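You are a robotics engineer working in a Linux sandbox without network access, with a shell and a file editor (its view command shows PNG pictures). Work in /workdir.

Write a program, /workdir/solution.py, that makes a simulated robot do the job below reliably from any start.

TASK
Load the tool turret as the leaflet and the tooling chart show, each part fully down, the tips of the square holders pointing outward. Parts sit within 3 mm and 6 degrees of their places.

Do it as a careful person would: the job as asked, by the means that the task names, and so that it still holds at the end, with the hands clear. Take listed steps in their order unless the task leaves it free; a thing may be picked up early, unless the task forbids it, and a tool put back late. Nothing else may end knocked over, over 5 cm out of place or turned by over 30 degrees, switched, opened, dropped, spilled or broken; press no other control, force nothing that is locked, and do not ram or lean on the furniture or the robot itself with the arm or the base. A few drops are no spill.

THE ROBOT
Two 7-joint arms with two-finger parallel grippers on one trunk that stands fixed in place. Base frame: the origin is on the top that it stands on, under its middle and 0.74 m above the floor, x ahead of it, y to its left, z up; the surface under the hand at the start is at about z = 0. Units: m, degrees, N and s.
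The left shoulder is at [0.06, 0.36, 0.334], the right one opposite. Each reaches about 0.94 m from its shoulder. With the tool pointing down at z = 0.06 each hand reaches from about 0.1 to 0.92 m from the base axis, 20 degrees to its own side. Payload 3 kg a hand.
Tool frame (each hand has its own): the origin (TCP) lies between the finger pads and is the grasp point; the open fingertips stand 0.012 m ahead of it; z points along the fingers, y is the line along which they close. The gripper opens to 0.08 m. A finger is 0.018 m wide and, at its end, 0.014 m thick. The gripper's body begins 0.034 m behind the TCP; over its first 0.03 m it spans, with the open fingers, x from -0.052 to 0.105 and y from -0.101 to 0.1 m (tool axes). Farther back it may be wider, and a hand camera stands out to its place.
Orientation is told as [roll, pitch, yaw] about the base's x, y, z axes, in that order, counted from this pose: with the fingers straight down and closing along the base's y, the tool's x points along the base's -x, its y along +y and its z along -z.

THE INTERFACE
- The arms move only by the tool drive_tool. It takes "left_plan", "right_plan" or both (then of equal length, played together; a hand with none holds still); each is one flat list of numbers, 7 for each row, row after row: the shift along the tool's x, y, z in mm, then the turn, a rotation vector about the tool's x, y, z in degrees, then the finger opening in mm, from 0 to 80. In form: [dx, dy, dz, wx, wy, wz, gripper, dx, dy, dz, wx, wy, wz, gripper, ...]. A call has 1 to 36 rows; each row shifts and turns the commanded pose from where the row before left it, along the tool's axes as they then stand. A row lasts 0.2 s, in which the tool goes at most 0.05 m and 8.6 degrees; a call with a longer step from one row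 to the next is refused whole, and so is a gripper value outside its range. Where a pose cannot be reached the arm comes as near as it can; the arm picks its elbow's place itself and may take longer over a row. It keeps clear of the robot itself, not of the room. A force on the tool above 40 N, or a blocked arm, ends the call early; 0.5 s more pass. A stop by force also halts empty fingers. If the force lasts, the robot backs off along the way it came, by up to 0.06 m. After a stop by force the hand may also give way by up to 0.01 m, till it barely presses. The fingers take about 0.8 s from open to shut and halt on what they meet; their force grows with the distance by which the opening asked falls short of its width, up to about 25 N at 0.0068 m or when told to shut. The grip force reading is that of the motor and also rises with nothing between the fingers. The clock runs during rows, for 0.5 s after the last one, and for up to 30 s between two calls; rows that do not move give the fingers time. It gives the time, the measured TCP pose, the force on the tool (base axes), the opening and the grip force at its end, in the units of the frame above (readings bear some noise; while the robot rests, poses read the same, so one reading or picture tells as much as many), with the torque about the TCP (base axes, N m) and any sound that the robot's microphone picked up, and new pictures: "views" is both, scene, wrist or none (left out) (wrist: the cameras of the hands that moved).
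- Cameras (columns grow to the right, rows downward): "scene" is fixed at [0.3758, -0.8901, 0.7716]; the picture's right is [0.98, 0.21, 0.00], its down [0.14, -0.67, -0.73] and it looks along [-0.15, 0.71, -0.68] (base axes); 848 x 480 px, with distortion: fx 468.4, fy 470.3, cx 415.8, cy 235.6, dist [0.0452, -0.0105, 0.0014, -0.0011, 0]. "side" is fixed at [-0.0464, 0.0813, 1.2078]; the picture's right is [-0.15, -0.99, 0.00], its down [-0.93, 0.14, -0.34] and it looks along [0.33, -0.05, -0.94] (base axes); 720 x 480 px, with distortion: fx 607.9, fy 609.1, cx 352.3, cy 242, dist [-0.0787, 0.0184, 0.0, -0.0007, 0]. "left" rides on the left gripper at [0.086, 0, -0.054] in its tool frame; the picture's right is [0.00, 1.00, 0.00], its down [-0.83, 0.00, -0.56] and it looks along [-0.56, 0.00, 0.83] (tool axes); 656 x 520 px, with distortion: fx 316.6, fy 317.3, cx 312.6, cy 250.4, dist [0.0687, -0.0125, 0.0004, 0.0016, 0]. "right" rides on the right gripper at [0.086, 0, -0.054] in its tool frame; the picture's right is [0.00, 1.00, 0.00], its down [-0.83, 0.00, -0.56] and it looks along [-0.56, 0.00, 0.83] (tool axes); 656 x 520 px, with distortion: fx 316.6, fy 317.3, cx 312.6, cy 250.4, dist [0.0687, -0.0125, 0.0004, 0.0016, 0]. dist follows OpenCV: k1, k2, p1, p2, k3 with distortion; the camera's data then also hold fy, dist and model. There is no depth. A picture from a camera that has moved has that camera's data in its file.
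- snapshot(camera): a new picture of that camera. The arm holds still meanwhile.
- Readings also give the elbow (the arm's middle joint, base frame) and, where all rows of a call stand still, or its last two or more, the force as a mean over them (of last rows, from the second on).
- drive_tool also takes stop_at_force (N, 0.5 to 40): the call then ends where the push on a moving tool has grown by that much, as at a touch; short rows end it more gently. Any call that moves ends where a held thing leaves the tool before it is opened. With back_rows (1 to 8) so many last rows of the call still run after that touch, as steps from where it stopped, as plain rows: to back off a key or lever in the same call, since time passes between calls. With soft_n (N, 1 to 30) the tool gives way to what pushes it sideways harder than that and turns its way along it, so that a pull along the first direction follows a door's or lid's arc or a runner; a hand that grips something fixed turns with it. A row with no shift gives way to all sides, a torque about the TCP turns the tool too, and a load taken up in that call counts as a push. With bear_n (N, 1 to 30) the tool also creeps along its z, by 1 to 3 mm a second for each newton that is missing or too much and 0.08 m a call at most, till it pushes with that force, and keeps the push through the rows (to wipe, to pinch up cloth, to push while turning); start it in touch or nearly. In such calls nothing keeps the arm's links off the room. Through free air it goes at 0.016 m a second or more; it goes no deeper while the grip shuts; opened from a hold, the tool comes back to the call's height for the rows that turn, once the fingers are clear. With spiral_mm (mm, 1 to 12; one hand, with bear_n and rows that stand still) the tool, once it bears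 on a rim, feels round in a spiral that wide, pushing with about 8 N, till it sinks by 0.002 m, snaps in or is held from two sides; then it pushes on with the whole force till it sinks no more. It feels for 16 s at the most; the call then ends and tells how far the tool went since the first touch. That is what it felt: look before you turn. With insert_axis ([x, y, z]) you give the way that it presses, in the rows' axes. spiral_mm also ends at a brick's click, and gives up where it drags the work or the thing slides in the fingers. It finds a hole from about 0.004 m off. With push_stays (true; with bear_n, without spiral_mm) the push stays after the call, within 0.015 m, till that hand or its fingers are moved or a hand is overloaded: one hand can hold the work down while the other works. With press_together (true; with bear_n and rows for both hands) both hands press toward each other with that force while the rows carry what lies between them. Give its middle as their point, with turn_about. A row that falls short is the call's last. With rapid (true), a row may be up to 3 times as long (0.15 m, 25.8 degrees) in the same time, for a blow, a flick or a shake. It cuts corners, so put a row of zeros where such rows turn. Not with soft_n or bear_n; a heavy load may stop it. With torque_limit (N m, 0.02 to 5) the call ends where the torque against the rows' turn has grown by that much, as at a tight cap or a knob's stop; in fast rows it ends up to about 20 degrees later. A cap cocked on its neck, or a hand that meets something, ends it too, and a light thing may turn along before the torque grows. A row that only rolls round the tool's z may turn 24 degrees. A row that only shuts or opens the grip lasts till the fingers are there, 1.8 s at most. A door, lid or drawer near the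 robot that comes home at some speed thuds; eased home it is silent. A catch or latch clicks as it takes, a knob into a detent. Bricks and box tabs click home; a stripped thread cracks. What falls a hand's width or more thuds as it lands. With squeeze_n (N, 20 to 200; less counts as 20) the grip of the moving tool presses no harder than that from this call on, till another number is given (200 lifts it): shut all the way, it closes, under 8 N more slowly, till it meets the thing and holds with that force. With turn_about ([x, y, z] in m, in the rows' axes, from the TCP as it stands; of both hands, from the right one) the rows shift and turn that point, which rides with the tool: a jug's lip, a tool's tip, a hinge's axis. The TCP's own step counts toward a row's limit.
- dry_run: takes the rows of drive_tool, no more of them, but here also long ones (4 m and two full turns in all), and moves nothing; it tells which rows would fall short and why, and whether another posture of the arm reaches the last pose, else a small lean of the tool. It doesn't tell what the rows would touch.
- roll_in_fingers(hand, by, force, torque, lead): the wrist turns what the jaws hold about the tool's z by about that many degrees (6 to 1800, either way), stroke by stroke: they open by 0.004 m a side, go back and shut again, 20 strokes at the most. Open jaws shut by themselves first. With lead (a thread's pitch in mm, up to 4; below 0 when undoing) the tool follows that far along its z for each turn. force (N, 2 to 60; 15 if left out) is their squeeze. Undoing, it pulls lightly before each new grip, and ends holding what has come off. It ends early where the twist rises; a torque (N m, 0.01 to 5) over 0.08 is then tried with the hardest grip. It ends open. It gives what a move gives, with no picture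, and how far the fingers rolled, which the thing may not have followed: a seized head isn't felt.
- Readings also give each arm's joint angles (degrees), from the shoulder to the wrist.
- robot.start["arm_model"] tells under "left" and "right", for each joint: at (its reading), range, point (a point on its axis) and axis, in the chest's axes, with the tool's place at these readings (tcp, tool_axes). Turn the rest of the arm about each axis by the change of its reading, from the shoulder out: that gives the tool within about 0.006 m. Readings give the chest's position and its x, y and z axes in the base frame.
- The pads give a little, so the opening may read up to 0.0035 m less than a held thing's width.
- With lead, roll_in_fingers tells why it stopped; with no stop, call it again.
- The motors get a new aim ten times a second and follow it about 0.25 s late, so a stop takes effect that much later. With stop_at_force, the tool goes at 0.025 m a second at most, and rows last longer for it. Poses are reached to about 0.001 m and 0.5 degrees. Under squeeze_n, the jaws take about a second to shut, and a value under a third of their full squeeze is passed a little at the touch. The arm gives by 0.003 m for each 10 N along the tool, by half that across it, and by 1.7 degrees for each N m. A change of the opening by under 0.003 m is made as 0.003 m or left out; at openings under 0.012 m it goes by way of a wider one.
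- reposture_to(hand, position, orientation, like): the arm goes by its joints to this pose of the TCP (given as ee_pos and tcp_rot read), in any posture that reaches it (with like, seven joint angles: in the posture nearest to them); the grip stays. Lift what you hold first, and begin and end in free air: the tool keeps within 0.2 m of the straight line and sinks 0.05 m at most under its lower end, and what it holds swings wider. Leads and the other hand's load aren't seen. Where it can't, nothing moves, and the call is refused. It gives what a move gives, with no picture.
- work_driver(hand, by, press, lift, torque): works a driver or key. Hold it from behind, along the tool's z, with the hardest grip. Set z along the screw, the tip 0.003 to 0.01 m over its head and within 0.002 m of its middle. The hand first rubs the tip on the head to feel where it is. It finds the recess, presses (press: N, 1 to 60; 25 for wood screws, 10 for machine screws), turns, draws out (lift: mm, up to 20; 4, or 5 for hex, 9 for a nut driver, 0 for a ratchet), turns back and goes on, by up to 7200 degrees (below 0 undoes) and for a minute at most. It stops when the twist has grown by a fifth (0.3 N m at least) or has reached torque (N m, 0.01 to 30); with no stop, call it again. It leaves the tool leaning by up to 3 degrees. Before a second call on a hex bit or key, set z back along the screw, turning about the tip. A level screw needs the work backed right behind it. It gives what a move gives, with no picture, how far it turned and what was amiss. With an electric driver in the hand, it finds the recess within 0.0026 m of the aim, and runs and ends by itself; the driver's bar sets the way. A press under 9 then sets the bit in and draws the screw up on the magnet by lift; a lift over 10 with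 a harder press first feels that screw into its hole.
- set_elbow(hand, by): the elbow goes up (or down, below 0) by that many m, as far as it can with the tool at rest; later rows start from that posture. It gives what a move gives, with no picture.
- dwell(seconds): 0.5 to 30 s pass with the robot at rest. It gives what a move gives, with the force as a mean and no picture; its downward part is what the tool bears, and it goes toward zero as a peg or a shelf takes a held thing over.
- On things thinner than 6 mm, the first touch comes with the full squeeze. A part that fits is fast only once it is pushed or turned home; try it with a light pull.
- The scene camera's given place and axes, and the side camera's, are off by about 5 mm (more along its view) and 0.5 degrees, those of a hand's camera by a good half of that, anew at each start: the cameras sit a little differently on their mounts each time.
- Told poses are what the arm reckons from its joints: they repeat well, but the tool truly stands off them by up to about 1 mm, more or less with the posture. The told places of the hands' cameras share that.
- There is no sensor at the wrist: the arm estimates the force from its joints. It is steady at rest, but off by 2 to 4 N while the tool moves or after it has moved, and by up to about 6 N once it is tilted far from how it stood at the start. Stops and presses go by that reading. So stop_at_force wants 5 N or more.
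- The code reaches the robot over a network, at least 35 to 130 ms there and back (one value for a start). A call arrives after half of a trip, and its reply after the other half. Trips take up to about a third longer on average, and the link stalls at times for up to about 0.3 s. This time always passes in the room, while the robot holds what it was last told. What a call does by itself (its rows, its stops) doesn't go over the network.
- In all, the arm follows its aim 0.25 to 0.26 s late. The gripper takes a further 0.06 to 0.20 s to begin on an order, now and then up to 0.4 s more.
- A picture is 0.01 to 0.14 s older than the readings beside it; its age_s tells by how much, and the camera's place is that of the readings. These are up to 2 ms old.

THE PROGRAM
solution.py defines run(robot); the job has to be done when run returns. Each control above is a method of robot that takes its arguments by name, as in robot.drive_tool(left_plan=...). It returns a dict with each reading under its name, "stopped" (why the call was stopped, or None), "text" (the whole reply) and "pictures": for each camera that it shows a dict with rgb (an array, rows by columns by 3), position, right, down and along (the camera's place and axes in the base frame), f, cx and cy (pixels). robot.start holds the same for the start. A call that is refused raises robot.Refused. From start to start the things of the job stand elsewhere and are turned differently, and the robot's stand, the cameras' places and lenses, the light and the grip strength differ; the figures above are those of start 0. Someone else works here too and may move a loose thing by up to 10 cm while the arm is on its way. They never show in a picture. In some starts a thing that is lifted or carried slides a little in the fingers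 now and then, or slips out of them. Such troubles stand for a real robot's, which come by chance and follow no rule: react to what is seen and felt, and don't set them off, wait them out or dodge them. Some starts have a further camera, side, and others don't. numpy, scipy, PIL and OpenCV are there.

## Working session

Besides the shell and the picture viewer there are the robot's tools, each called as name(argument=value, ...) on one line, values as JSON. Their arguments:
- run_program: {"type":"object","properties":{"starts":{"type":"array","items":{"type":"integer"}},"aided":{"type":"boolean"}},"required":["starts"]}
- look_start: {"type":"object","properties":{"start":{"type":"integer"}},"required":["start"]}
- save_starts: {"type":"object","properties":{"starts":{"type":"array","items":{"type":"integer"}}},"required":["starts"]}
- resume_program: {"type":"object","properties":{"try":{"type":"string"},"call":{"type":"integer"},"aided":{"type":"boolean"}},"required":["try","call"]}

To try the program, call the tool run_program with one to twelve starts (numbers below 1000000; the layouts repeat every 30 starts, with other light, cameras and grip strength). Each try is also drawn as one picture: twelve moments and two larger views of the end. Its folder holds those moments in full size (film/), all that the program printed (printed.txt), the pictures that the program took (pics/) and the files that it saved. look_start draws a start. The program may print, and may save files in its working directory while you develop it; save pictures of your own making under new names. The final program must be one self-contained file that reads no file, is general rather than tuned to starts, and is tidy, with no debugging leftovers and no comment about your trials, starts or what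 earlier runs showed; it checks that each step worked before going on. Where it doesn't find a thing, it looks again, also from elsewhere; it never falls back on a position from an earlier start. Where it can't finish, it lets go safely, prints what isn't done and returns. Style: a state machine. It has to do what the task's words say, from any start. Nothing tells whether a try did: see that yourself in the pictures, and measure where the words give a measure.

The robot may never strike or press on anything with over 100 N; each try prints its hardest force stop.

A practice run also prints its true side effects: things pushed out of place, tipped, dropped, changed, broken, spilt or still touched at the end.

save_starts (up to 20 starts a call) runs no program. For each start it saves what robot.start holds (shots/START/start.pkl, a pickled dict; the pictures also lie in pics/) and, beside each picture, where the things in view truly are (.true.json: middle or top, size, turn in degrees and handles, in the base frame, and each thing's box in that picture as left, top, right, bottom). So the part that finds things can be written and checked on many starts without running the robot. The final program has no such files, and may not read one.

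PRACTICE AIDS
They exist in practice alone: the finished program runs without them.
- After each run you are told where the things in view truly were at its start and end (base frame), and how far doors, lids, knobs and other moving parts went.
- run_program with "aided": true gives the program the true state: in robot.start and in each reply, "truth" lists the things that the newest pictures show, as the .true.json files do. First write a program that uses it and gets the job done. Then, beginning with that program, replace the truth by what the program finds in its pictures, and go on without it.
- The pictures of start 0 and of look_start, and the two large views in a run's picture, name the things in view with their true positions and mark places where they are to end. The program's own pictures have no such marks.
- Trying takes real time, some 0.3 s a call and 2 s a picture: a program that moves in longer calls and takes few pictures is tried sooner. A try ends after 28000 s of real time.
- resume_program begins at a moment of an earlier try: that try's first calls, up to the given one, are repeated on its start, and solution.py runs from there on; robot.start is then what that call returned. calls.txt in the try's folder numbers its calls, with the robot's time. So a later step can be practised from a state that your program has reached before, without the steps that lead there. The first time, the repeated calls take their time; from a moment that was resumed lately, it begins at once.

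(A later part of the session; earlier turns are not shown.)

```bash
cd /workdir; cat src/p0_head.py src/p1_geometry.py src/p2_things.py src/p3_arm.py
```

```text
"""Load the tool turret as the leaflet and the tooling chart show.

The hand cameras survey the bench and are calibrated on the turret. A state machine then takes
the leaflet's steps in order: it plans a carry, looks closely, grips, measures the part in the
fingers, sets it down, and checks the result. Lengths are in metres, angles in radians.
"""
import contextlib
import enum
import functools
import itertools
from collections import Counter, defaultdict, namedtuple

import cv2
import numpy as np
from scipy import ndimage
from scipy.optimize import linear_sum_assignment
from scipy.sparse.csgraph import dijkstra
from scipy.spatial.transform import Rotation


# ---------------------------------------------------------------------------------- geometry

X, Z = np.eye(3)[[0, 2]]
rad = np.radians
SPHERE = np.array([way / np.linalg.norm(way) for way in itertools.product((-1, 0, 1), repeat=3) if any(way)])


def turn(axis, angle):
    """Rotation matrices about the x (0), y (1) or z (2) axis; angle may be an array."""
    angle = np.asarray(angle, float)
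    i, j = (axis + 1) % 3, (axis + 2) % 3
    out = np.zeros(angle.shape + (3, 3))
    out[..., axis, axis] = 1
    out[..., i, i] = out[..., j, j] = np.cos(angle)
    out[..., j, i] = np.sin(angle)
    out[..., i, j] = -out[..., j, i]
    return out


def frame(place=(0, 0, 0), axes=np.eye(3)):
    """Homogeneous poses from places and rotation matrices, which broadcast."""
    place, axes = np.asarray(place, float), np.asarray(axes, float)
    out = np.zeros(np.broadcast_shapes(place.shape[:-1], axes.shape[:-2]) + (4, 4))
    out[..., :3, :3], out[..., :3, 3], out[..., 3, 3] = axes, place, 1
    return out


def spun(angle):
    return frame(axes=turn(2, angle))


def inverse(pose):
    axes = np.swapaxes(pose[..., :3, :3], -1, -2)
    return frame(-(axes @ pose[..., :3, 3:])[..., 0], axes)


def apply(pose, points):
    return points @ np.swapaxes(pose[..., :3, :3], -1, -2) + pose[..., None, :3, 3]


def shifted(pose, by):
    return frame(by) @ pose


def twist(six):
    """The poses given by a shift and a rotation vector."""
    six = np.asarray(six, float)
    axes = Rotation.from_rotvec(six[..., 3:].reshape(-1, 3)).as_matrix()
    return frame(six[..., :3], axes.reshape(six.shape[:-1] + (3, 3)))


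def rotvec(axes):
    return Rotation.from_matrix(axes).as_rotvec()


def norm(vectors):
    return np.sqrt((np.asarray(vectors) ** 2).sum(-1))


def angle_between(a, b):
    return np.arccos(np.clip(np.dot(a, b) / norm(a) / norm(b), -1, 1))


def between(start, end, count):
    """count poses on the straight way from start (left out) to end."""
    share = np.arange(1, count + 1)[:, None] / count
    swing = Rotation.from_rotvec(share * rotvec(start[:3, :3].T @ end[:3, :3])).as_matrix()
    return frame(start[:3, 3] + share * (end[:3, 3] - start[:3, 3]), start[:3, :3] @ swing)


def circle(radius, count=32, phase=0.0):
    angles = phase + np.arange(count) * 2 * np.pi / count
    return radius * np.c_[np.cos(angles), np.sin(angles)]


def oblong(x0, x1, y0, y1, cut=0.0):
    """Corners of a rectangle, anticlockwise, with the corners cut off by so much."""
    if not cut:
        return np.array([(x1, y0), (x1, y1), (x0, y1), (x0, y0)])
    return np.array([(x1, y0 + cut), (x1, y1 - cut), (x1 - cut, y1), (x0 + cut, y1),
                     (x0, y1 - cut), (x0, y0 + cut), (x0 + cut, y0), (x1 - cut, y0)])


def at_height(corners, z):
    return np.c_[corners, np.full(len(corners), z)]


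class Solid:
    """A cylinder (section: a radius) or a convex prism (section: corners) in its own frame."""

    def __init__(self, section, low, high, colour="any", bevels=(0.0, 0.0), pose=np.eye(4), taper=1):
        self.round = np.isscalar(section)
        self.corners = circle(section, 48) if self.round else np.asarray(section, float)
        self.radius = norm(self.corners).max()
        self.low, self.high, self.colour = low, high, colour
        self.pose, self.inward = pose, inverse(pose)
        sides = np.roll(self.corners, -1, 0) - self.corners
        self.normals = np.c_[sides[:, 1], -sides[:, 0]] / norm(sides)[:, None]
        self.offsets = (self.normals * self.corners).sum(1)
        rings = []
        for z, bevel, way in zip((low, high), bevels, (1, -taper)):
            rings.append(at_height(self.corners, z + way * bevel))
            if bevel:
                rings.append(at_height(self.corners * (1 - bevel / self.offsets.min()), z))
        self.vertices = apply(pose, np.vstack(rings))
        self.middle = (self.vertices.min(0) + self.vertices.max(0)) / 2

    def surface(self, spacing):
        """Points all over the surface."""
        def steps(a, b):
            return np.linspace(a, b, int(np.ceil(norm(np.atleast_1d(b - a)) / spacing)) + 1)
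        if self.round:
            rim = circle(self.radius, max(8, int(2 * np.pi * self.radius / spacing)))
        else:
            rim = np.vstack([steps(a, b)[:-1] for a, b in zip(self.corners, np.roll(self.corners, -1, 0))])
        grid = np.array(list(itertools.product(*map(steps, rim.min(0), rim.max(0)))))
        grid = grid[self.sideways(grid) < -spacing / 3]
        layers = [at_height(rim, z) for z in steps(self.low, self.high)]
        return apply(self.pose, np.vstack(layers + [at_height(grid, self.low), at_height(grid, self.high)]))

    def sideways(self, points):
        if self.round:
            return np.hypot(points[..., 0], points[..., 1]) - self.radius
        return functools.reduce(np.maximum, (points[..., 0] * nx + points[..., 1] * ny - offset
                                             for (nx, ny), offset in zip(self.normals, self.offsets)))

    def distance(self, points):
        points = apply(self.inward, points)
        side = self.sideways(points)
        end = np.maximum(self.low - points[..., 2], points[..., 2] - self.high)
        return np.where((side > 0) & (end > 0), np.hypot(side, end), np.maximum(side, end))

    def entry(self, cameras, rays, grown=0.0):
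        """The depth at which each ray (3, n) of cameras at these poses meets the solid, else inf."""
        cameras = (self.inward @ cameras).astype(np.float32)
        ox, oy, oz = np.moveaxis(cameras[..., :3, 3:], -2, 0)
        rx, ry, rz = np.moveaxis(cameras[..., :3, :3], -2, 0) @ rays + 1e-9
        ends = [(float(z) - oz) / rz for z in (self.low - grown, self.high + grown)]
        near, far = np.minimum(*ends), np.maximum(*ends)
        if self.round:
            a, b = rx * rx + ry * ry, ox * rx + oy * ry
            root = np.sqrt(np.maximum(b * b - a * (ox * ox + oy * oy - float(self.radius + grown) ** 2), 0))
            near, far = np.maximum(near, (-b - root) / a), np.minimum(far, (root - b) / a)
        else:
            for (nx, ny), offset in zip(self.normals.tolist(), self.offsets.tolist()):
                rate = rx * nx + ry * ny + 3e-13
                reach = (offset + grown - ox * nx - oy * ny) / rate
                near = np.maximum(near, reach * (rate < 0))
                far = np.minimum(far, np.where(rate > 0, reach, np.inf))
        return np.where((near < far) & (near > 0) & (self.high - self.low > -2 * grown), near, np.inf)


def box(x0, x1, y0, y1, low, high, colour="any"):
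    return Solid(oblong(x0, x1, y0, y1), low, high, colour)


def profile_xz(corners, half_width, colour="any"):
    """A prism whose section lies in the x-z plane."""
    return Solid(corners, -half_width, half_width, colour, pose=frame(axes=turn(0, np.pi / 2)))


# ---------------------------------------------------------------------- the things of the job

Socket = namedtuple("Socket", "x y top floor radius")
Hold = namedtuple("Hold", "width heights offsets ways", defaults=((0.0, 0.0045, 0.008), (np.eye(3),)))
CROSSWISE, ENDWISE = turn(2, np.pi / 2), turn(0, np.pi / 2)   # the fingers close along the part's x or z, not its y


class Kind:
    """The shape of a sort of thing. Its z axis points up when it stands, from its foot at 0.

    key is the solid that shows best. faces are flat shapes on the solids, and lit ones those that stand out
    only when they are turned up to the light. lying gives tilt and spin of the other ways in which it can rest,
    and guards are zones that the robot will not enter.
    """

    def __init__(self, name, solids, key=0, faces=(), lit=(), sockets=(), holds=(), lying=(), guards=()):
        self.name, self.solids, self.faces, self.sockets, self.holds = name, solids, list(faces), sockets, holds
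        self.symmetric = all(solid.round for solid in solids)
        self.rests = [turn(1, rad(tilt)) @ turn(2, rad(spin)) for tilt, spin in [(0, 0), *lying]]
        self.vertices = np.vstack([solid.vertices for solid in solids + self.faces])
        self.length = self.vertices[:, 2].max()
        self.middle = Z * self.length / 2
        self.end_for_end = frame(Z * self.length, turn(0, np.pi))
        self.size = norm(self.vertices - self.middle).max()
        self.shank, self.key, self.lit, self.guards = solids[0], solids[key], list(lit), list(guards)

    def shapes(self, pose):
        """All that shows of a thing of this kind at the pose."""
        return self.solids + (self.lit if pose[2, 2] > 0.7 else []) + self.faces

    def surface(self):
        return np.vstack([solid.surface(0.008) for solid in self.solids])

    def resting(self, xy, axes, level=0.0):
        """Poses with the key solid over xy and the lowest point at that level."""
        place = -(axes @ self.key.middle)
        place[..., :2] += xy
        place[..., 2] = level - (axes[..., 2, :] @ self.vertices.T).min(-1)
        return frame(place, axes)


def face(section, z, colour, xy=(0, 0)):
    return Solid(section, z, z + 0.0002, colour, pose=frame((*xy, 0)))


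def shank(length, colour="steel bench dark", radius=0.01):
    return Solid(radius, 0, length, colour, (0.001, 0))


ROUND = Kind("round holder", [shank(0.032), Solid(0.0195, 0.032, 0.068, "black dark navy", (0.001, 0.001))], 1,
             faces=[face(0.0108, 0.068, "dark")], lit=[face(0.0188, 0.0679, "black sheen")],
             sockets=[Socket(0, 0, 0.068, 0.04, 0.0108)],
             holds=[Hold(0.039, (0.054, 0.06, 0.046, 0.038)), Hold(0.02, (0.012, 0.004)),
                    Hold(0.068, (0.034,), ways=[ENDWISE])],
             lying=[(90, 0), (180, 0)])
SQUARE = Kind("square holder",
              [shank(0.032),
               Solid(oblong(-0.02, 0.02, -0.02, 0.02, 0.0015), 0.032, 0.062, "grey black dark navy", (0.001, 0.001)),
               Solid([(0.02, -0.006), (0.039, -0.006), (0.044, 0.006), (0.02, 0.006)], 0.047, 0.059, "black dark"),
               Solid([(0.034, -0.005), (0.04, -0.005), (0.044, 0.005), (0.034, 0.005)], 0.059, 0.062, "gold")], 1,
              faces=[face(0.004, 0.0648, "black", (x, 0)) for x in (-0.009, 0.009)],
              lit=[face(oblong(-0.019, 0.019, -0.019, 0.019), 0.062, "grey")],
              holds=[Hold(0.04, (0.049, 0.055, 0.06), (0.0, 0.008)),
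                     Hold(0.04, (0.037, 0.047, 0.056), (0.016, 0.019, 0.022), [CROSSWISE]),
                     Hold(0.012, (0.053, 0.059), (0.032,)), Hold(0.02, (0.012,), (0.0,), [np.eye(3), CROSSWISE]),
                     Hold(0.064, (0.032,), (0.0,), [ENDWISE])],
              lying=[(90, 90), (90, 180), (90, 270), (169, 90), (169, 270), (180, 0)])
STOPPER = Kind("red stopper",
               [Solid(0.01, 0, 0.02, "red", (0.0018, 0)), Solid(0.017, 0.02, 0.025, "red", (0.0006, 0.0006)),
                Solid(0.01, 0.025, 0.044, "red", (0, 0.0018))], 1,
               holds=[Hold(0.02, (0.037, 0.04, 0.043)), Hold(0.02, (0.008, 0.005, 0.002)),
                      Hold(0.044, (0.022,), ways=[ENDWISE])],
               lying=[(70, 0), (90, 0), (180, 0)])
SLEEVE = Kind("sleeve", [shank(0.026, "gold"), Solid(0.014, 0.026, 0.038, "gold", (0.0005, 0.001))], 1,
              faces=[face(0.0068, 0.038, "brown")], sockets=[Socket(0, 0, 0.038, -0.002, 0.0068)],
              holds=[Hold(0.028, (0.0375, 0.041, 0.033)), Hold(0.02, (0.008, 0.002)),
                     Hold(0.038, (0.019,), ways=[ENDWISE])],
              lying=[(81, 0), (180, 0)])
STOP = Kind("stock stop", [shank(0.046), Solid(0.016, 0.046, 0.068, "blue", (0.0005, 0.003))], 1,
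            holds=[Hold(0.032, (0.056, 0.062, 0.05)), Hold(0.02, (0.028, 0.014, 0.004)),
                   Hold(0.068, (0.034,), ways=[ENDWISE])],
            lying=[(83, 0), (180, 0)])
DRILL = Kind("twist drill", [Solid(0.006, 0, 0.116, "black", (0.001, 0.003))],
             holds=[Hold(0.012, (0.091, 0.1, 0.075, 0.055, 0.108, 0.032, 0.01))], lying=[(90, 0)])
REAMER = Kind("reamer", [shank(0.06, "steel cream", 0.006), Solid(0.0065, 0.06, 0.09, "steel black")],
              holds=[Hold(0.013, (0.066, 0.076, 0.085)), Hold(0.012, (0.045, 0.025, 0.007))], lying=[(90, 0)])
BORING_BAR = Kind("boring bar", [Solid(0.01, 0, 0.052, "steel cream", (0.001, 0.003), taper=3),
                                 Solid(0.007, 0.052, 0.08, "steel"), Solid(0.007, 0.08, 0.088, "gold"),
                                 Solid(0.007, 0.088, 0.092, "steel", (0, 0.0015))],
                  holds=[Hold(0.014, (0.068, 0.078, 0.086)), Hold(0.02, (0.038, 0.022, 0.007))], lying=[(90, 0)])
RODS = [DRILL, BORING_BAR, REAMER]

# A stopper looks the same either way up, but for its flange, which lies half a millimetre toward the knob.
PIN = Kind("stopper's pin", [Solid(0.01, 0, 0.044, "red", (0.0018, 0.0018))],
           faces=[face(*ring, "red") for ring in ((0.0082, -0.0002), (0.01, 0.0017), (0.01, 0.0421), (0.0082, 0.044))])
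FLANGE = Kind("stopper's flange", [Solid(0.017, 0.0195, 0.0245, "red", (0.0006, 0.0006))])

# A square holder looks the same from four sides, but for its tip.
BLOCK, TIP = Kind("square holder's block", SQUARE.solids[:2]), Kind("square holder's tip", SQUARE.solids[2:])

# The leaflet's steps 2 to 5 with the chart's stations, numbered anticlockwise from the arrow.
STEPS = [[(SQUARE, 1), (SQUARE, 6), (STOPPER, 3), (STOPPER, 8)],
         [(ROUND, 2), (ROUND, 4), (ROUND, 5), (ROUND, 7)],
         [(SLEEVE, 2), (SLEEVE, 5)],
         [(STOP, 7), (BORING_BAR, 4), (REAMER, 5), (DRILL, 2)]]
JOBS = [job for step in STEPS for job in step]
PARTS = Counter(kind for kind, _ in JOBS)

DECK, HUB = 0.056, 0.066
STATIONS = circle(0.086, 8, np.pi)


def octagon(across):
    return circle(across / 2 / np.cos(np.pi / 8), 8, np.pi / 8)


TURRET = Kind("turret", [Solid(octagon(0.228), 0, DECK, "metal dark"), Solid(octagon(0.132), DECK, HUB, "metal"),
                         box(-0.013, 0.013, -0.135, 0.135, 0, 0.008, "blue")],
              faces=[face(octagon(0.228), DECK - 0.0001, "bright")]
              + [face(0.011, DECK, "black grey", xy) for xy in STATIONS]
              + [face(oblong(-0.009, 0.009, -0.009, 0.009), HUB, "paper", xy) for xy in circle(0.053, 8)]
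              + [face([(-0.043, 0.0), (-0.032, -0.008), (-0.032, 0.008)], HUB, "gold")],
              sockets=[Socket(x, y, DECK, 0.018, 0.0108) for x, y in STATIONS])


def stand(name, length, width, height, holes):
    top = oblong(-length / 2, length / 2, -width / 2, width / 2, 0.004)
    return Kind(name, [Solid(top, 0, height, "cream brown")],
                faces=[face(top, height - 0.0001, "cream")]
                + [face(r, height, "brown black", (x, y)) for x, y, r in holes],
                sockets=[Socket(x, y, height, 0.004, r) for x, y, r in holes])


def board(name, width):
    return Kind(name, [profile_xz([(-0.097, 0.002), (-0.093, 0), (0.058, 0.262), (0.054, 0.265)],
                                  width / 2, "paper metal")])


def prop(board):
    """What holds a board up from behind."""
    return Kind("prop", [profile_xz([(-0.09, 0), (0.1, 0), (0.062, 0.26)], board.key.high - 0.002)])


HOLDER_STAND = stand("holder stand", 0.132, 0.132, 0.038,
                     [(x, y, 0.011) for x in (-0.038, 0.038) for y in (-0.038, 0.038)])
TOOL_STAND = stand("tool stand", 0.162, 0.052, 0.032, [(-0.055, 0, 0.011), (0, 0, 0.007), (0.055, 0, 0.011)])
LEAFLET, CHART = BOARDS = board("leaflet", 0.42), board("tooling chart", 0.34)
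FURNITURE = Counter({TURRET: 1, LEAFLET: 1, CHART: 1, HOLDER_STAND: 2, TOOL_STAND: 2})
MAST = Kind("camera mast", [Solid(0.052, 0, 0.08), box(-0.115, 0.078, -0.034, 0.034, 0.07, 0.105),
                            Solid(0.028, 0, 0.9, pose=frame((0, 0, 0.1), turn(1, rad(-11))))])
FOOT = Kind("arm's foot", [Solid(0.073, 0, 0.06, "metal"), Solid(0.064, 0.06, 0.15, "metal"),
                           Solid(oblong(-0.157, 0.025, -0.097, 0.097, 0.01), 0, 0.022, "metal"),
                           Solid(oblong(-0.13, 0.03, -0.088, 0.088, 0.025), 0.022, 0.11, "metal")],
            guards=[Solid(0.094, 0, 0.17)])


class Thing:
    """A thing at a pose in the base frame."""

    def __init__(self, kind, pose=np.eye(4)):
        self.kind, self.pose = kind, pose

    @property
    def middle(self):
        return self.pose[:3, :3] @ self.kind.middle + self.pose[:3, 3]

    @property
    def axis(self):
        return self.pose[:3, 2]

    def distance(self, points, guarded=False):
        local = apply(inverse(self.pose), points)
        return np.min([solid.distance(local) for solid in self.kind.solids + self.kind.guards * guarded], 0)

    def seat(self, socket, kind):
        """The pose of a part of that kind when it is fully down in the socket."""
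        wide = [solid.low for solid in kind.solids if solid.radius > socket.radius]
        depth = min([socket.top - socket.floor] + wide)
        return self.pose @ frame((socket.x, socket.y, socket.top - depth))


def loaded(turret, placed):
    """For each job of the leaflet, its part: the one in `placed`, or else one as it is to sit."""
    parts, hosts = {}, {}
    for kind, station in JOBS:
        if station in hosts:
            pose = hosts[station].seat(hosts[station].kind.sockets[0], kind)
        else:
            socket = TURRET.sockets[station - 1]
            pose = turret.seat(socket, kind) @ spun(np.arctan2(socket.y, socket.x))
        parts[kind, station] = hosts[station] = placed.get((kind, station)) or Thing(kind, pose)
    return parts


def sits(part, pose):
    """Whether the part is at the pose, with a margin to what the task allows."""
    offset = inverse(pose) @ part.pose
    angle = angle_between(offset[:3, 2], Z) if part.kind.symmetric else norm(rotvec(offset[:3, :3]))
    return norm(apply(offset, part.kind.middle[None])[0] - part.kind.middle) < 0.0025 and angle < rad(4.5)


def fits(kind, socket):
    return 0 < socket.radius - kind.shank.radius < 0.002


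def clearance(things, points, radii=0.0, enough=0.05):
    """The least gap, at most `enough`, from each set of balls (sets, balls, 3) to things and bench."""
    gaps = np.minimum((points[..., 2] - radii).min(-1), enough)
    low, high = points.min(-2), points.max(-2)
    for thing in things:
        corners = apply(thing.pose, np.vstack([solid.vertices for solid in thing.kind.solids + thing.kind.guards]))
        near = norm(np.maximum(np.maximum(low - corners.max(0), corners.min(0) - high), 0)) < enough + np.max(radii)
        if near.any():
            gaps[near] = np.minimum(gaps[near], (thing.distance(points[near], True) - radii).min(-1))
    return gaps


# ---------------------------------------------------------------------------------- the robot

DOWN = np.diag([-1.0, 1.0, -1.0])                         # the tool's axes at roll = pitch = yaw = 0
CAMERA = frame((0.086, 0, -0.054), turn(1, rad(-34.2)) @ turn(2, np.pi / 2))
WIDEST = 0.08
PAD = 0.003                                               # the pads' middle lies so far ahead of the TCP
HAND_BODY = [Solid(oblong(-0.023, 0.023, -0.104, 0.104, 0.006), -0.125, -0.034),
             box(-0.053, -0.02, -0.019, 0.019, -0.08, -0.043),
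             profile_xz([(0.098, -0.046), (0.072, -0.064), (0.086, -0.083), (0.112, -0.066)], 0.014),
             profile_xz([(0.03, -0.087), (0.03, -0.098), (0.08, -0.077), (0.076, -0.066)], 0.006),
             Solid(0.046, -0.16, -0.105), box(-0.03, 0.03, -0.1, 0.1, -0.152, -0.108)]
BODY_POINTS = np.vstack([solid.surface(spacing) for solid, spacing
                         in zip(HAND_BODY, (0.011, 0.01, 0.01, 0.012, 0.018, 0.025))])
HAND_BALLS = np.array([(0, y, z) for y in (-0.075, -0.025, 0.025, 0.075) for z in (-0.06, -0.115)]
                      + [(0.09, 0, -0.064), (0.05, 0, -0.08), (-0.03, 0, -0.06), (0, -0.04, -0.01), (0, 0.04, -0.01)])
HAND_RADII = np.array([0.038] * 8 + [0.025, 0.025, 0.032, 0.03, 0.03])

# Balls that fill the right arm's links: the joint, from, to, radius. The left arm is its mirror image.
LINKS = [(0, (0, 0, -0.19), (0, 0, -0.12), 0.058), (0, (0, -0.02, -0.09), (0, -0.07, 0), 0.06),
         (1, (0, 0.07, 0), (0, 0.02, 0.09), 0.06), (1, (0, 0, 0.12), (0, 0, 0.23), 0.06),
         (2, (0, 0, 0.24), (0.0825, 0.052, 0.316), 0.061), (3, (0, -0.052, 0), (-0.0825, 0, 0.09), 0.061),
         (4, (0, 0, -0.28), (0, 0, -0.215), 0.058), (4, (0, 0.04, -0.18), (0, 0.085, -0.09), 0.04),
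         (4, (0, 0.08, -0.03), (0, 0.06, 0), 0.052), (5, (0, 0, 0), (-0.088, 0, 0), 0.05),
         (5, (-0.088, 0, -0.045), (-0.088, 0, 0.06), 0.047)]
BALL_JOINT = np.repeat([link[0] for link in LINKS], 3)
BALL_PLACE = np.vstack([np.linspace(link[1], link[2], 3) for link in LINKS])
BALL_RADII = np.r_[np.repeat([link[3] for link in LINKS], 3), HAND_RADII]
TRUNK, FOREARM, MOVING_LINKS = slice(0, 12), slice(21, None), slice(6, len(BALL_JOINT))
UPPER_ARM, LOWER_ARM, WRIST = np.array([0.0825, 0, 0.316]), np.array([-0.0825, 0, 0.384]), np.array([-0.088, 0, 0.207])


def fingers(opening):
    """The solids of both fingers in the tool frame."""
    solids = []
    for side in (turn(2, np.pi / 2), turn(2, -np.pi / 2)):
        pose = frame(side @ (X * opening / 2), side @ turn(0, np.pi / 2))
        solids += [Solid([(0, -0.006), (0.0145, -0.006), (0.0145, 0.012), (0, 0.012)], -0.009, 0.009, pose=pose),
                   Solid([(0.006, -0.034), (0.027, -0.034), (0.027, -0.027), (0.0145, -0.006), (0.004, -0.006)],
                         -0.0105, 0.0105, pose=pose)]
    return solids


@functools.cache
def finger_points(opening):
    return np.vstack([solid.surface(0.005) for solid in fingers(opening)])


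def tool_axes(pitch, yaw):
    return turn(2, yaw) @ turn(1, pitch) @ DOWN


def looking(target, distance, yaw, dip):
    """The tool pose whose camera looks at the target, toward yaw and so far below the horizon."""
    axes = tool_axes(dip - rad(55.8), yaw) @ CAMERA[:3, :3]
    return frame(target - distance * axes[:, 2], axes) @ inverse(CAMERA)


class Arm:
    """Kinematics and state of one arm."""

    def __init__(self, name, start):
        model = start["arm_model"][name]
        self.name = name
        self.side = 1 if name == "left" else -1
        self.shoulder = np.add(start["chest position"], model["point"][0])
        self.low, self.high = rad(model["range"]).T
        self.signs = np.array([-self.side, 1] * 3 + [-self.side])
        self.mirror = np.array([1, -self.side, 1])
        self.mount = np.eye(4)                            # correction of the camera's told pose
        self.white = None                                 # how the camera shows a grey as light as the bench
        self.asked = WIDEST                               # the opening last asked for
        self.load = None                                  # the part in the fingers, in the tool frame
        self.barred = []                                  # postures to which no way was found
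        self.read(start)

    def read(self, reply):
        def value(key):
            return np.array(reply[f"{self.name}_{key}"], float)
        self.pose = frame(value("ee_pos"), Rotation.from_euler("xyz", value("tcp_rot"), True).as_matrix() @ DOWN)
        self.joints, self.opening = rad(value("joint angles")), float(value("width"))

    def chain(self, joints):
        """Origins and axes of the seven links; the last is the tool."""
        angles = np.moveaxis(joints * self.signs, -1, 0)
        axes = list(itertools.accumulate((turn(2 - i % 2, a) for i, a in enumerate(angles)), np.matmul))
        elbow = self.shoulder + axes[2] @ UPPER_ARM
        wrist = elbow + axes[3] @ LOWER_ARM
        shoulder = np.broadcast_to(self.shoulder, elbow.shape)
        return np.stack([shoulder] * 3 + [elbow, wrist, wrist, wrist + axes[5] @ WRIST], -2), np.stack(axes, -3)

    def tool(self, joints):
        origins, axes = self.chain(joints)
        return frame(origins[..., 6, :], axes[..., 6, :, :])

    def balls(self, joints):
        origins, axes = self.chain(joints)
        links = origins[..., BALL_JOINT, :] + np.einsum("...kij,kj->...ki", axes[..., BALL_JOINT, :, :],
                                                       BALL_PLACE * self.mirror)
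        return np.concatenate([links, apply(frame(origins[..., 6, :], axes[..., 6, :, :]), HAND_BALLS)], -2)

    def slack(self, joints):
        """How far each joint is from its nearer end."""
        return np.minimum(joints - self.low, self.high - joints)

    def postures(self, pose, count=110):
        """Joint angles that reach the pose, for a sweep of the last joint."""
        q7 = np.linspace(self.low[6], self.high[6], count) * self.signs[6]
        hand = pose[:3, :3] @ turn(2, -q7)
        span = pose[:3, 3] - hand @ WRIST - self.shoulder
        bend = ((norm(span) ** 2 - UPPER_ARM @ UPPER_ARM - LOWER_ARM @ LOWER_ARM)
                / (2 * norm(UPPER_ARM) * norm(LOWER_ARM)))
        q4 = np.arccos(np.clip(bend, -1, 1)) + angle_between(UPPER_ARM, LOWER_ARM)
        in_forearm = turn(1, -q4) @ UPPER_ARM + LOWER_ARM
        in_hand = np.einsum("nji,nj->ni", hand, span)
        sine = -in_hand[:, 1] / in_forearm[:, 0]
        valid = (abs(bend) < 1) & (abs(sine) < 1)
        first = np.arcsin(np.clip(sine, -1, 1))
        found = []
        for q5 in (first, np.copysign(np.pi, first) - first):
            q6 = np.arctan2(in_forearm[:, 0] * np.cos(q5), in_forearm[:, 2]) - np.arctan2(in_hand[:, 0], in_hand[:, 2])
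            q6 = (q6 + np.pi / 2) % (2 * np.pi) - np.pi / 2
            upper = hand @ turn(1, -q6) @ turn(2, -q5) @ turn(1, -q4)
            for way in (1, -1):
                joints = self.signs * np.c_[np.arctan2(way * upper[:, 1, 2], way * upper[:, 0, 2]),
                                            way * np.arccos(np.clip(upper[:, 2, 2], -1, 1)),
                                            np.arctan2(way * upper[:, 2, 1], -way * upper[:, 2, 0]), q4, q5, q6, q7]
                found.append(joints[valid & (self.slack(joints).min(1) > rad(1))])
        return np.vstack(found)

    def follow(self, joints, poses):
        """The joint angles along a way of the tool, from each of the given postures, with least motion."""
        path = []
        for pose in poses:
            for _ in range(2):
                origins, axes = self.chain(joints)
                lines = np.stack([axes[..., i, :, 2 - i % 2] for i in range(7)], -2) * self.signs[:, None]
                jacobian = np.concatenate([np.cross(lines, origins[..., 6:, :] - origins), lines], -1)
                error = np.concatenate([pose[..., :3, 3] - origins[..., 6, :],
                                        rotvec(pose[..., :3, :3] @ np.swapaxes(axes[..., 6, :, :], -1, -2))], -1)
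                square = np.swapaxes(jacobian, -1, -2) @ jacobian + 1e-6 * np.eye(6)
                joints = joints + (jacobian @ np.linalg.solve(square, error[..., None]))[..., 0]
            path.append(joints)
        return np.stack(path, -2)

    def own_gap(self, balls):
        """The gap between the forearm and hand and the arm's own shoulder."""
        gaps = norm(balls[..., FOREARM, None, :] - balls[..., None, TRUNK, :])
        return (gaps - BALL_RADII[FOREARM, None] - BALL_RADII[TRUNK]).min((-1, -2))
```

```bash
cd /workdir; cat src/p4_vision.py
```

```text
# ------------------------------------------------------------------------------------ vision

# Ranges of lightness, warmth and greenness: logarithms, against a grey as light as the bench.
COLOURS = {"any": ((-9, 9), (-9, 9), (-9, 9)),
           "bench": ((-1.3, 0.6), (-0.52, -0.21), (-0.1, 0.1)),
           "black": ((-9, -0.25), (-0.21, 0.35), (-0.15, 0.15)),
           "dark": ((-9, -1.0), (-0.36, 0.35), (-0.2, 0.2)),
           "navy": ((-9, -0.8), (-0.56, -0.2), (-0.15, 0.15)),
           "sheen": ((-1.2, 0.05), (-0.15, 0.1), (-0.08, 0.06)),
           "grey": ((-0.6, 0.6), (-0.21, 0.06), (-0.08, 0.06)),
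           "metal": ((-1.3, 2), (-0.21, 0.11), (-0.08, 0.06)),
           "steel": ((-0.8, 2), (-0.27, 0.14), (-0.08, 0.06)),
           "bright": ((-0.35, 2), (-0.27, 0.14), (-0.08, 0.06)),
           "cream": ((-0.9, 1.1), (0.12, 0.36), (0.02, 0.13)),
           "paper": ((0.15, 1.2), (0.0, 0.15), (-0.04, 0.04)),
           "red": ((-9, 2), (0.35, 9), (-9, -0.18)),
           "gold": ((-1.7, 2), (0.42, 9), (0.04, 9)),
           "brown": ((-9, 0.0), (0.08, 9), (-0.05, 9)),
           "blue": ((-2, 2), (-9, -0.62), (-0.15, 0.25))}
SHADES = np.array([(1 / 3, 1 / 3, 1 / 3), (1, 0, -1), (-0.5, 1, -0.5)], np.float32)
BENCH_TINT = np.exp([-0.178, 0, 0.178])

# The ways in which a pose may change, as shifts and turns of a telling size.
ON_THE_LEVEL = np.diag([1, 1, 0, 0, 0, 20.0])[[0, 1, 5]]
ANY_WAY = np.diag([1, 1, 1, 30, 30, 30.0])


@functools.cache
def flag(colours):
    """The bits that stand for the colours named."""
    return np.uint16(sum(1 << list(COLOURS).index(name) for name in colours.split()))


def moved(pose, pivot, six):
    """The pose after a turn about its point `pivot` and a shift, both along the base's axes."""
    change = twist(six)
    place = (pose[..., :3, :3] @ pivot + pose[..., :3, 3])
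    return frame(place) @ change @ frame(-place) @ pose


def paint(solids, cameras, rays):
    """Depth and colour flag of the nearest solid along the rays of the cameras."""
    depth, flags = np.float32(np.inf), np.uint16(0)
    for solid in solids:
        entry = solid.entry(cameras, rays)
        depth, flags = np.minimum(depth, entry), np.where(entry < depth, flag(solid.colour), flags)
    return depth, flags


class View:
    """An undistorted picture of a hand camera, without what the arms hide of things as far off as `reach`."""

    def __init__(self, arm, other, picture, reach):
        self.arm, self.tool = arm, arm.pose
        axes = np.column_stack([picture[key] for key in ("right", "down", "along")])
        self.told = frame(picture["position"], Rotation.from_matrix(axes).as_matrix())
        self.focal = np.array([picture["f"], picture.get("fy", picture["f"])])
        self.centre = np.array([picture["cx"], picture["cy"]])
        lens = np.vstack([np.c_[np.diag(self.focal), self.centre], Z])
        rgb = np.asarray(picture["rgb"], np.uint8)
        self.size = np.array(rgb.shape[1::-1])
        source = cv2.initUndistortRectifyMap(lens, np.array(picture.get("dist", [0] * 5), float), None, lens,
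                                             rgb.shape[1::-1], cv2.CV_32FC2)[0]
        self.rgb = cv2.remap(rgb, source, None, cv2.INTER_CUBIC)
        hidden = ((source < 2) | (source > self.size - 3)).any(2).astype(np.uint8)
        hidden[[0, -1]] = hidden[:, [0, -1]] = 1
        self.fingers = Kind("fingers", fingers(arm.opening))
        for solid in self.fingers.solids * (not arm.load) + [box(-0.024, 0.024, -0.1, 0.1, -0.036, -0.0345)]:
            corners = cv2.convexHull(self.project(apply(arm.pose, solid.vertices)).astype(np.int32))
            cv2.fillConvexPoly(hidden, corners, 1)
        balls = np.vstack([arm.balls(arm.joints)[:21], other.balls(other.joints)])
        for ball, radius in zip(balls, np.r_[BALL_RADII[:21], BALL_RADII]):
            rim = ball + radius * SPHERE
            if 0.03 < self.depth(rim).min() < reach:
                cv2.fillConvexPoly(hidden, cv2.convexHull(self.project(rim).astype(np.int32)), 1)
        self.open = cv2.dilate(hidden, np.ones((7, 7))) == 0
        self.flags = self.shades = None

    @property
    def pose(self):
        return self.told @ self.arm.mount

    def develop(self):
        """Sorts the pixels into colours, by the camera's white balance."""
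        image = cv2.GaussianBlur(self.rgb.astype(np.float32), (0, 0), 0.7) / self.arm.white.astype(np.float32)
        shades = np.log(cv2.GaussianBlur(image, (0, 0), 0.7) + 0.04) @ SHADES.T
        self.flags = np.zeros(self.open.shape, np.uint16)
        for name, ranges in COLOURS.items():
            low, high = np.array(ranges, float).T
            self.flags[self.open & (cv2.inRange(shades, low, high) > 0)] |= flag(name)
        self.shades = image @ (SHADES.T * np.float32([1, 1.5, 1.5]))

    def depth(self, points):
        return (points - self.pose[:3, 3]) @ self.pose[:3, 2]

    def project(self, points):
        pose = self.pose
        local = (points - pose[:3, 3]) @ pose[:3, :3]
        return local[..., :2] / np.maximum(local[..., 2:], 0.005) * self.focal + self.centre

    def rays(self, pixels):
        return np.vstack([((pixels - self.centre) / self.focal).T, np.ones(len(pixels))]).astype(np.float32)

    def flags_at(self, pixels):
        """Colour flags; 0 where the picture shows nothing."""
        u, v = np.moveaxis(np.clip(pixels + 0.5, 0, self.size - 1).astype(int), -1, 0)
        return self.flags[v, u]

    def across(self, things, pixels):
        """The things that may show at these pixels, each with the camera's pose in its frame."""
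        for thing in things + [Thing(self.fingers, self.tool)]:
            corners = apply(thing.pose, thing.kind.vertices)
            depths, outline = self.depth(corners), self.project(corners)
            if depths.max() > 0 and (depths.min() < 0.01 or ((outline.max(0) > pixels.min(0) - 5)
                                                             & (outline.min(0) < pixels.max(0) + 5)).all()):
                yield thing, inverse(thing.pose) @ self.pose

    def expect(self, things, pixels):
        """Depth and colour flag that the things would give at these pixels."""
        rays = self.rays(pixels)
        depth, flags = np.full(len(pixels), np.inf), np.full(len(pixels), flag("any"))
        for thing, camera in self.across(things, pixels):
            entry, colour = paint(thing.kind.shapes(thing.pose), camera, rays)
            colour = flag("any") if thing.kind in BOARDS else colour
            depth, flags = np.minimum(depth, entry), np.where(entry < depth, colour, flags)
        return depth, flags

    def shows(self, thing, things):
        """Whether a good share of the thing is seen, from near enough and steeply enough to place it."""
        sight = self.pose[:3, 3] - thing.middle
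        if sight @ sight > 0.65 * sight[2]:
            return False
        corners = thing.kind.vertices
        points = apply(thing.pose, corners[corners[:, 2] > 0.4 * thing.kind.length])
        pixels, depths = self.project(points), self.depth(points)
        hiding = self.expect([other for other in things if other is not thing], pixels)[0]
        return ((self.flags_at(pixels) > 0) & (depths > 0.03) & (hiding > depths - 0.003)).mean() > 0.4

    def roughness(self, rod, low, high, things):
        """How far the rod's shading between two heights departs from a plain one's; nan where it is hidden."""
        x, y, _ = apply(inverse(rod.pose), self.pose[None, :3, 3])[0]
        across, heights = np.mgrid[-0.7:0.7:9j, low:high:16j].reshape(2, -1)
        points = apply(rod.pose,
                       turn(2, across + np.arctan2(y, x))[:, :, 0] * rod.kind.shank.radius + heights[:, None] * Z)
        pixels = self.project(points)
        seen = (self.flags_at(pixels) > 0) & (self.expect(things, pixels)[0] > self.depth(points) - 0.002)
        if seen.mean() < 0.9:
            return np.nan
        light = np.log(ndimage.map_coordinates(self.shades[..., 0], pixels[seen].T[::-1], order=1) + 0.05)
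        plain = np.c_[across ** 0, across, across ** 2, heights, heights * across][seen]
        return abs(light - plain @ np.linalg.lstsq(plain, light, rcond=None)[0]).mean()

    def outline(self, thing, things):
        """Points (in the thing's frame) on its visible edges, their normals in the picture, their colours."""
        found = []
        for solid in thing.kind.shapes(thing.pose):
            corners = apply(thing.pose, solid.vertices)
            if self.depth(corners).min() < 0.02:
                continue
            pixels = self.project(corners)
            loop = cv2.convexHull(pixels.astype(np.float32), returnPoints=False)[:, 0]
            loop = np.r_[loop, loop[0]]
            sides = np.diff(pixels[loop], axis=0)
            run = np.r_[0, np.cumsum(norm(sides))]
            at = np.arange(1.0, run[-1], max(3, run[-1] / 90))
            side = sides[np.searchsorted(run, at) - 1]
            found.append(np.column_stack([*(np.interp(at, run, values) for values in solid.vertices[loop].T),
                                          side[:, ::-1] * (1, -1) / norm(side)[:, None], at * 0 + flag(solid.colour)]))
        found = np.vstack(found + [np.zeros((0, 6))])
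        found = found[self.flags_at(self.project(apply(thing.pose, found[:, :3]))) > 0]
        if len(found):
            points = apply(thing.pose, found[:, :3])
            pixels, limit = self.project(points), self.depth(points) - 0.001
            visible = np.ones(len(found), bool)
            for other, camera in self.across([thing] + [other for other in things if other is not thing], pixels):
                for solid in other.kind.solids:
                    visible &= solid.entry(camera, self.rays(pixels), -0.0005 if other is thing else 0.0005) > limit
            found = found[visible]
        return found[:, :3], found[:, 3:5], found[:, 5].astype(np.uint16)


class Edges:
    """The edges that a view shows near the outline of a thing."""

    def __init__(self, view, thing, things, reach):
        self.view = view
        self.points, self.normals, colours = view.outline(thing, things)
        reach = max(2.0, reach * view.focal[0] / max(view.depth(thing.middle), 0.05))
        offsets = np.arange(-int(2 * reach) - 3, int(2 * reach) + 4) / 2
        pixels = view.project(apply(thing.pose, self.points))
        lines = pixels[:, None] + offsets[:, None] * self.normals[:, None]
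        along = (self.normals[:, ::-1] * (1, -1))[:, None]
        shades = sum(ndimage.map_coordinates(view.shades, np.broadcast_arrays(
            *np.moveaxis(lines + k * along, -1, 0)[::-1, ..., None], np.arange(3)), order=1, mode="nearest")
            for k in (-1, 0, 1)) / 3
        slopes = norm(shades[:, 2:] - shades[:, :-2])
        before, slope, after = slopes[:, :-2], slopes[:, 1:-1], slopes[:, 2:]
        inside, outside = (view.flags_at(lines[:, 2:-2] + k * self.normals[:, None]) for k in (-2, 2))
        strength = slope / (shades[:, 2:-2, 0] + 0.15)
        likeness = ((slope >= before) & (slope > after) & (inside > 0) & (outside > 0) & (strength > 0.035)
                    ) * np.where(inside & colours[:, None], 1, 0.3)
        merit = (likeness * np.where(outside & colours[:, None], 0.5, 1) * np.sqrt(strength)
                 * np.exp(-(offsets[2:-2] / reach) ** 2))
        best = np.arange(len(pixels)), merit.argmax(1)
        peak = (after - before)[best] / np.maximum(2 * (2 * slope - before - after)[best], 1e-6)
        self.found = pixels + (offsets[2:-2][best[1]] + np.clip(peak, -0.5, 0.5) / 2)[:, None] * self.normals
        self.weights = (merit[best] > 0) * np.minimum(strength[best] / 0.12, 1)
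        self.likeness, self.slack = likeness[best], reach / 4

    def errors(self, pose):
        """How many pixels the edges lie outside the outline of the thing at that pose."""
        return ((self.found - self.view.project(apply(pose, self.points))) * self.normals).sum(1)

    def met(self, pose):
        """How well, from 0 to 1, each point of that outline lies on an edge."""
        return self.weights * self.likeness * np.exp(-(self.errors(pose) / self.slack) ** 2 / 8)


def adjust(edges, poses, count):
    """Parameters, of about unit size, for which poses(parameters) make the outlines meet the edges."""
    def errors(parameters):
        return np.concatenate([edge.errors(pose) for edge, pose in zip(edges, poses(parameters))])
    weights = np.concatenate([edge.weights for edge in edges])
    slack = np.concatenate([edge.weights * 0 + edge.slack for edge in edges])
    parameters = np.zeros(count)
    start = errors(parameters)
    slopes = np.column_stack([errors(step) - start for step in np.eye(count) * 0.01]) / 0.01
    for _ in range(8):
        weighted = slopes.T * weights / (1 + ((start + slopes @ parameters) / slack) ** 2)
        parameters = -np.linalg.solve(weighted @ slopes + 2 * np.eye(count), weighted @ start)
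    return parameters


def fit(thing, views, things, ways, reach=0.004):
    """Moves the thing in the given ways onto its edges; tells what share of its outline is on one."""
    for reach in np.geomspace(reach, 0.001, 4 + int(reach / 0.008))[:-1].tolist() + [0.001] * 2:
        edges = [Edges(view, thing, things, reach) for view in views]
        def posed(parameters):
            return moved(thing.pose, thing.kind.middle, 0.004 * parameters @ ways)
        thing.pose = posed(adjust(edges, lambda parameters: itertools.repeat(posed(parameters)), len(ways)))
    met = np.concatenate([edge.met(thing.pose) for edge in edges])
    return met.sum() / (len(met) + 5)


class Patch:
    """The colours that a view shows around a place, and how far known things account for them."""

    def __init__(self, view, place, radius, grain, things):
        rim = np.clip(view.project(place + 1.1 * radius * SPHERE), 0, view.size)
        stride = grain * view.focal[0] / view.depth(place)
        pixels = np.stack(np.meshgrid(*map(np.arange, rim.min(0), rim.max(0), (stride, stride))), -1).reshape(-1, 2)
        rays, local = view.rays(pixels).T, apply(inverse(view.pose), place[None])
        pixels = pixels[(norm(np.cross(rays, local)) < radius * norm(rays)) & (view.flags_at(pixels) > 0)]
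        self.camera, self.rays, self.flags = view.pose, view.rays(pixels), view.flags_at(pixels)
        self.depth, expected = view.expect(things, pixels) if len(pixels) else (np.zeros(0), self.flags)
        shadow = (expected == flag("bench")) & (self.flags & flag("navy") > 0)
        self.explained = np.float32((self.flags & expected > 0)
                                    * np.select([expected == flag("any"), shadow], [0.7, 0.5], 1))

    def tally(self, solids, poses):
        """For each pose: how many samples it covers, matches in colour, and takes from known things."""
        depth, flags = paint(solids, inverse(poses) @ self.camera, self.rays)
        covered = depth < self.depth
        return np.array([covered.sum(-1), (covered & (flags & self.flags > 0)).sum(-1),
                         covered @ self.explained])


class Evidence:
    """Weighs poses of things near a place against the nearest views that show it."""

    def __init__(self, views, place, radius, grain, things, count):
        around = place + min(radius / 2, 0.15) * SPHERE
        shown = {view: (view.flags_at(view.project(around)) > 0).mean() for view in views if view.depth(place) > 0.04}
        self.views = sorted((view for view in shown if shown[view] > 0.3),
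                            key=lambda view: norm(view.pose[:3, 3] - place) / shown[view])[:count]
        self.patches = [Patch(view, place, radius, grain, things) for view in self.views]
        self.grain = grain

    def weigh(self, solids, poses):
        """The area that poses would newly explain, the share of it in their own area, and their colour match."""
        covered, matched, taken = sum((patch.tally(solids, poses) for patch in self.patches), np.zeros((3, len(poses))))
        return ((matched - taken - 0.15 * (covered - matched)) * self.grain ** 2,
                (matched - taken) / (covered + 8), matched / (covered + 8))

    def climb(self, kind, poses, ways, step, chance):
        """The best pose that random steps of dwindling length lead to from the given ones."""
        shapes = kind.shapes(poses[0]) if kind in PARTS else kind.solids
        for keep in (6, 4, 3, 2, 2, 2, 1, 1, 1, 1):
            changes = chance.normal(0, step, (len(poses), 8 + 16 // len(poses), len(ways))) @ ways
            changes[:, 0] = 0
            tries = moved(poses[:, None], kind.key.middle, changes)
            gains = self.weigh(shapes, tries.reshape(-1, 4, 4))[0].reshape(len(poses), -1)
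            poses = tries[np.arange(len(poses)), gains.argmax(1)][np.argsort(-gains.max(1))[:keep]]
            step *= 0.76
        return poses[0]
```

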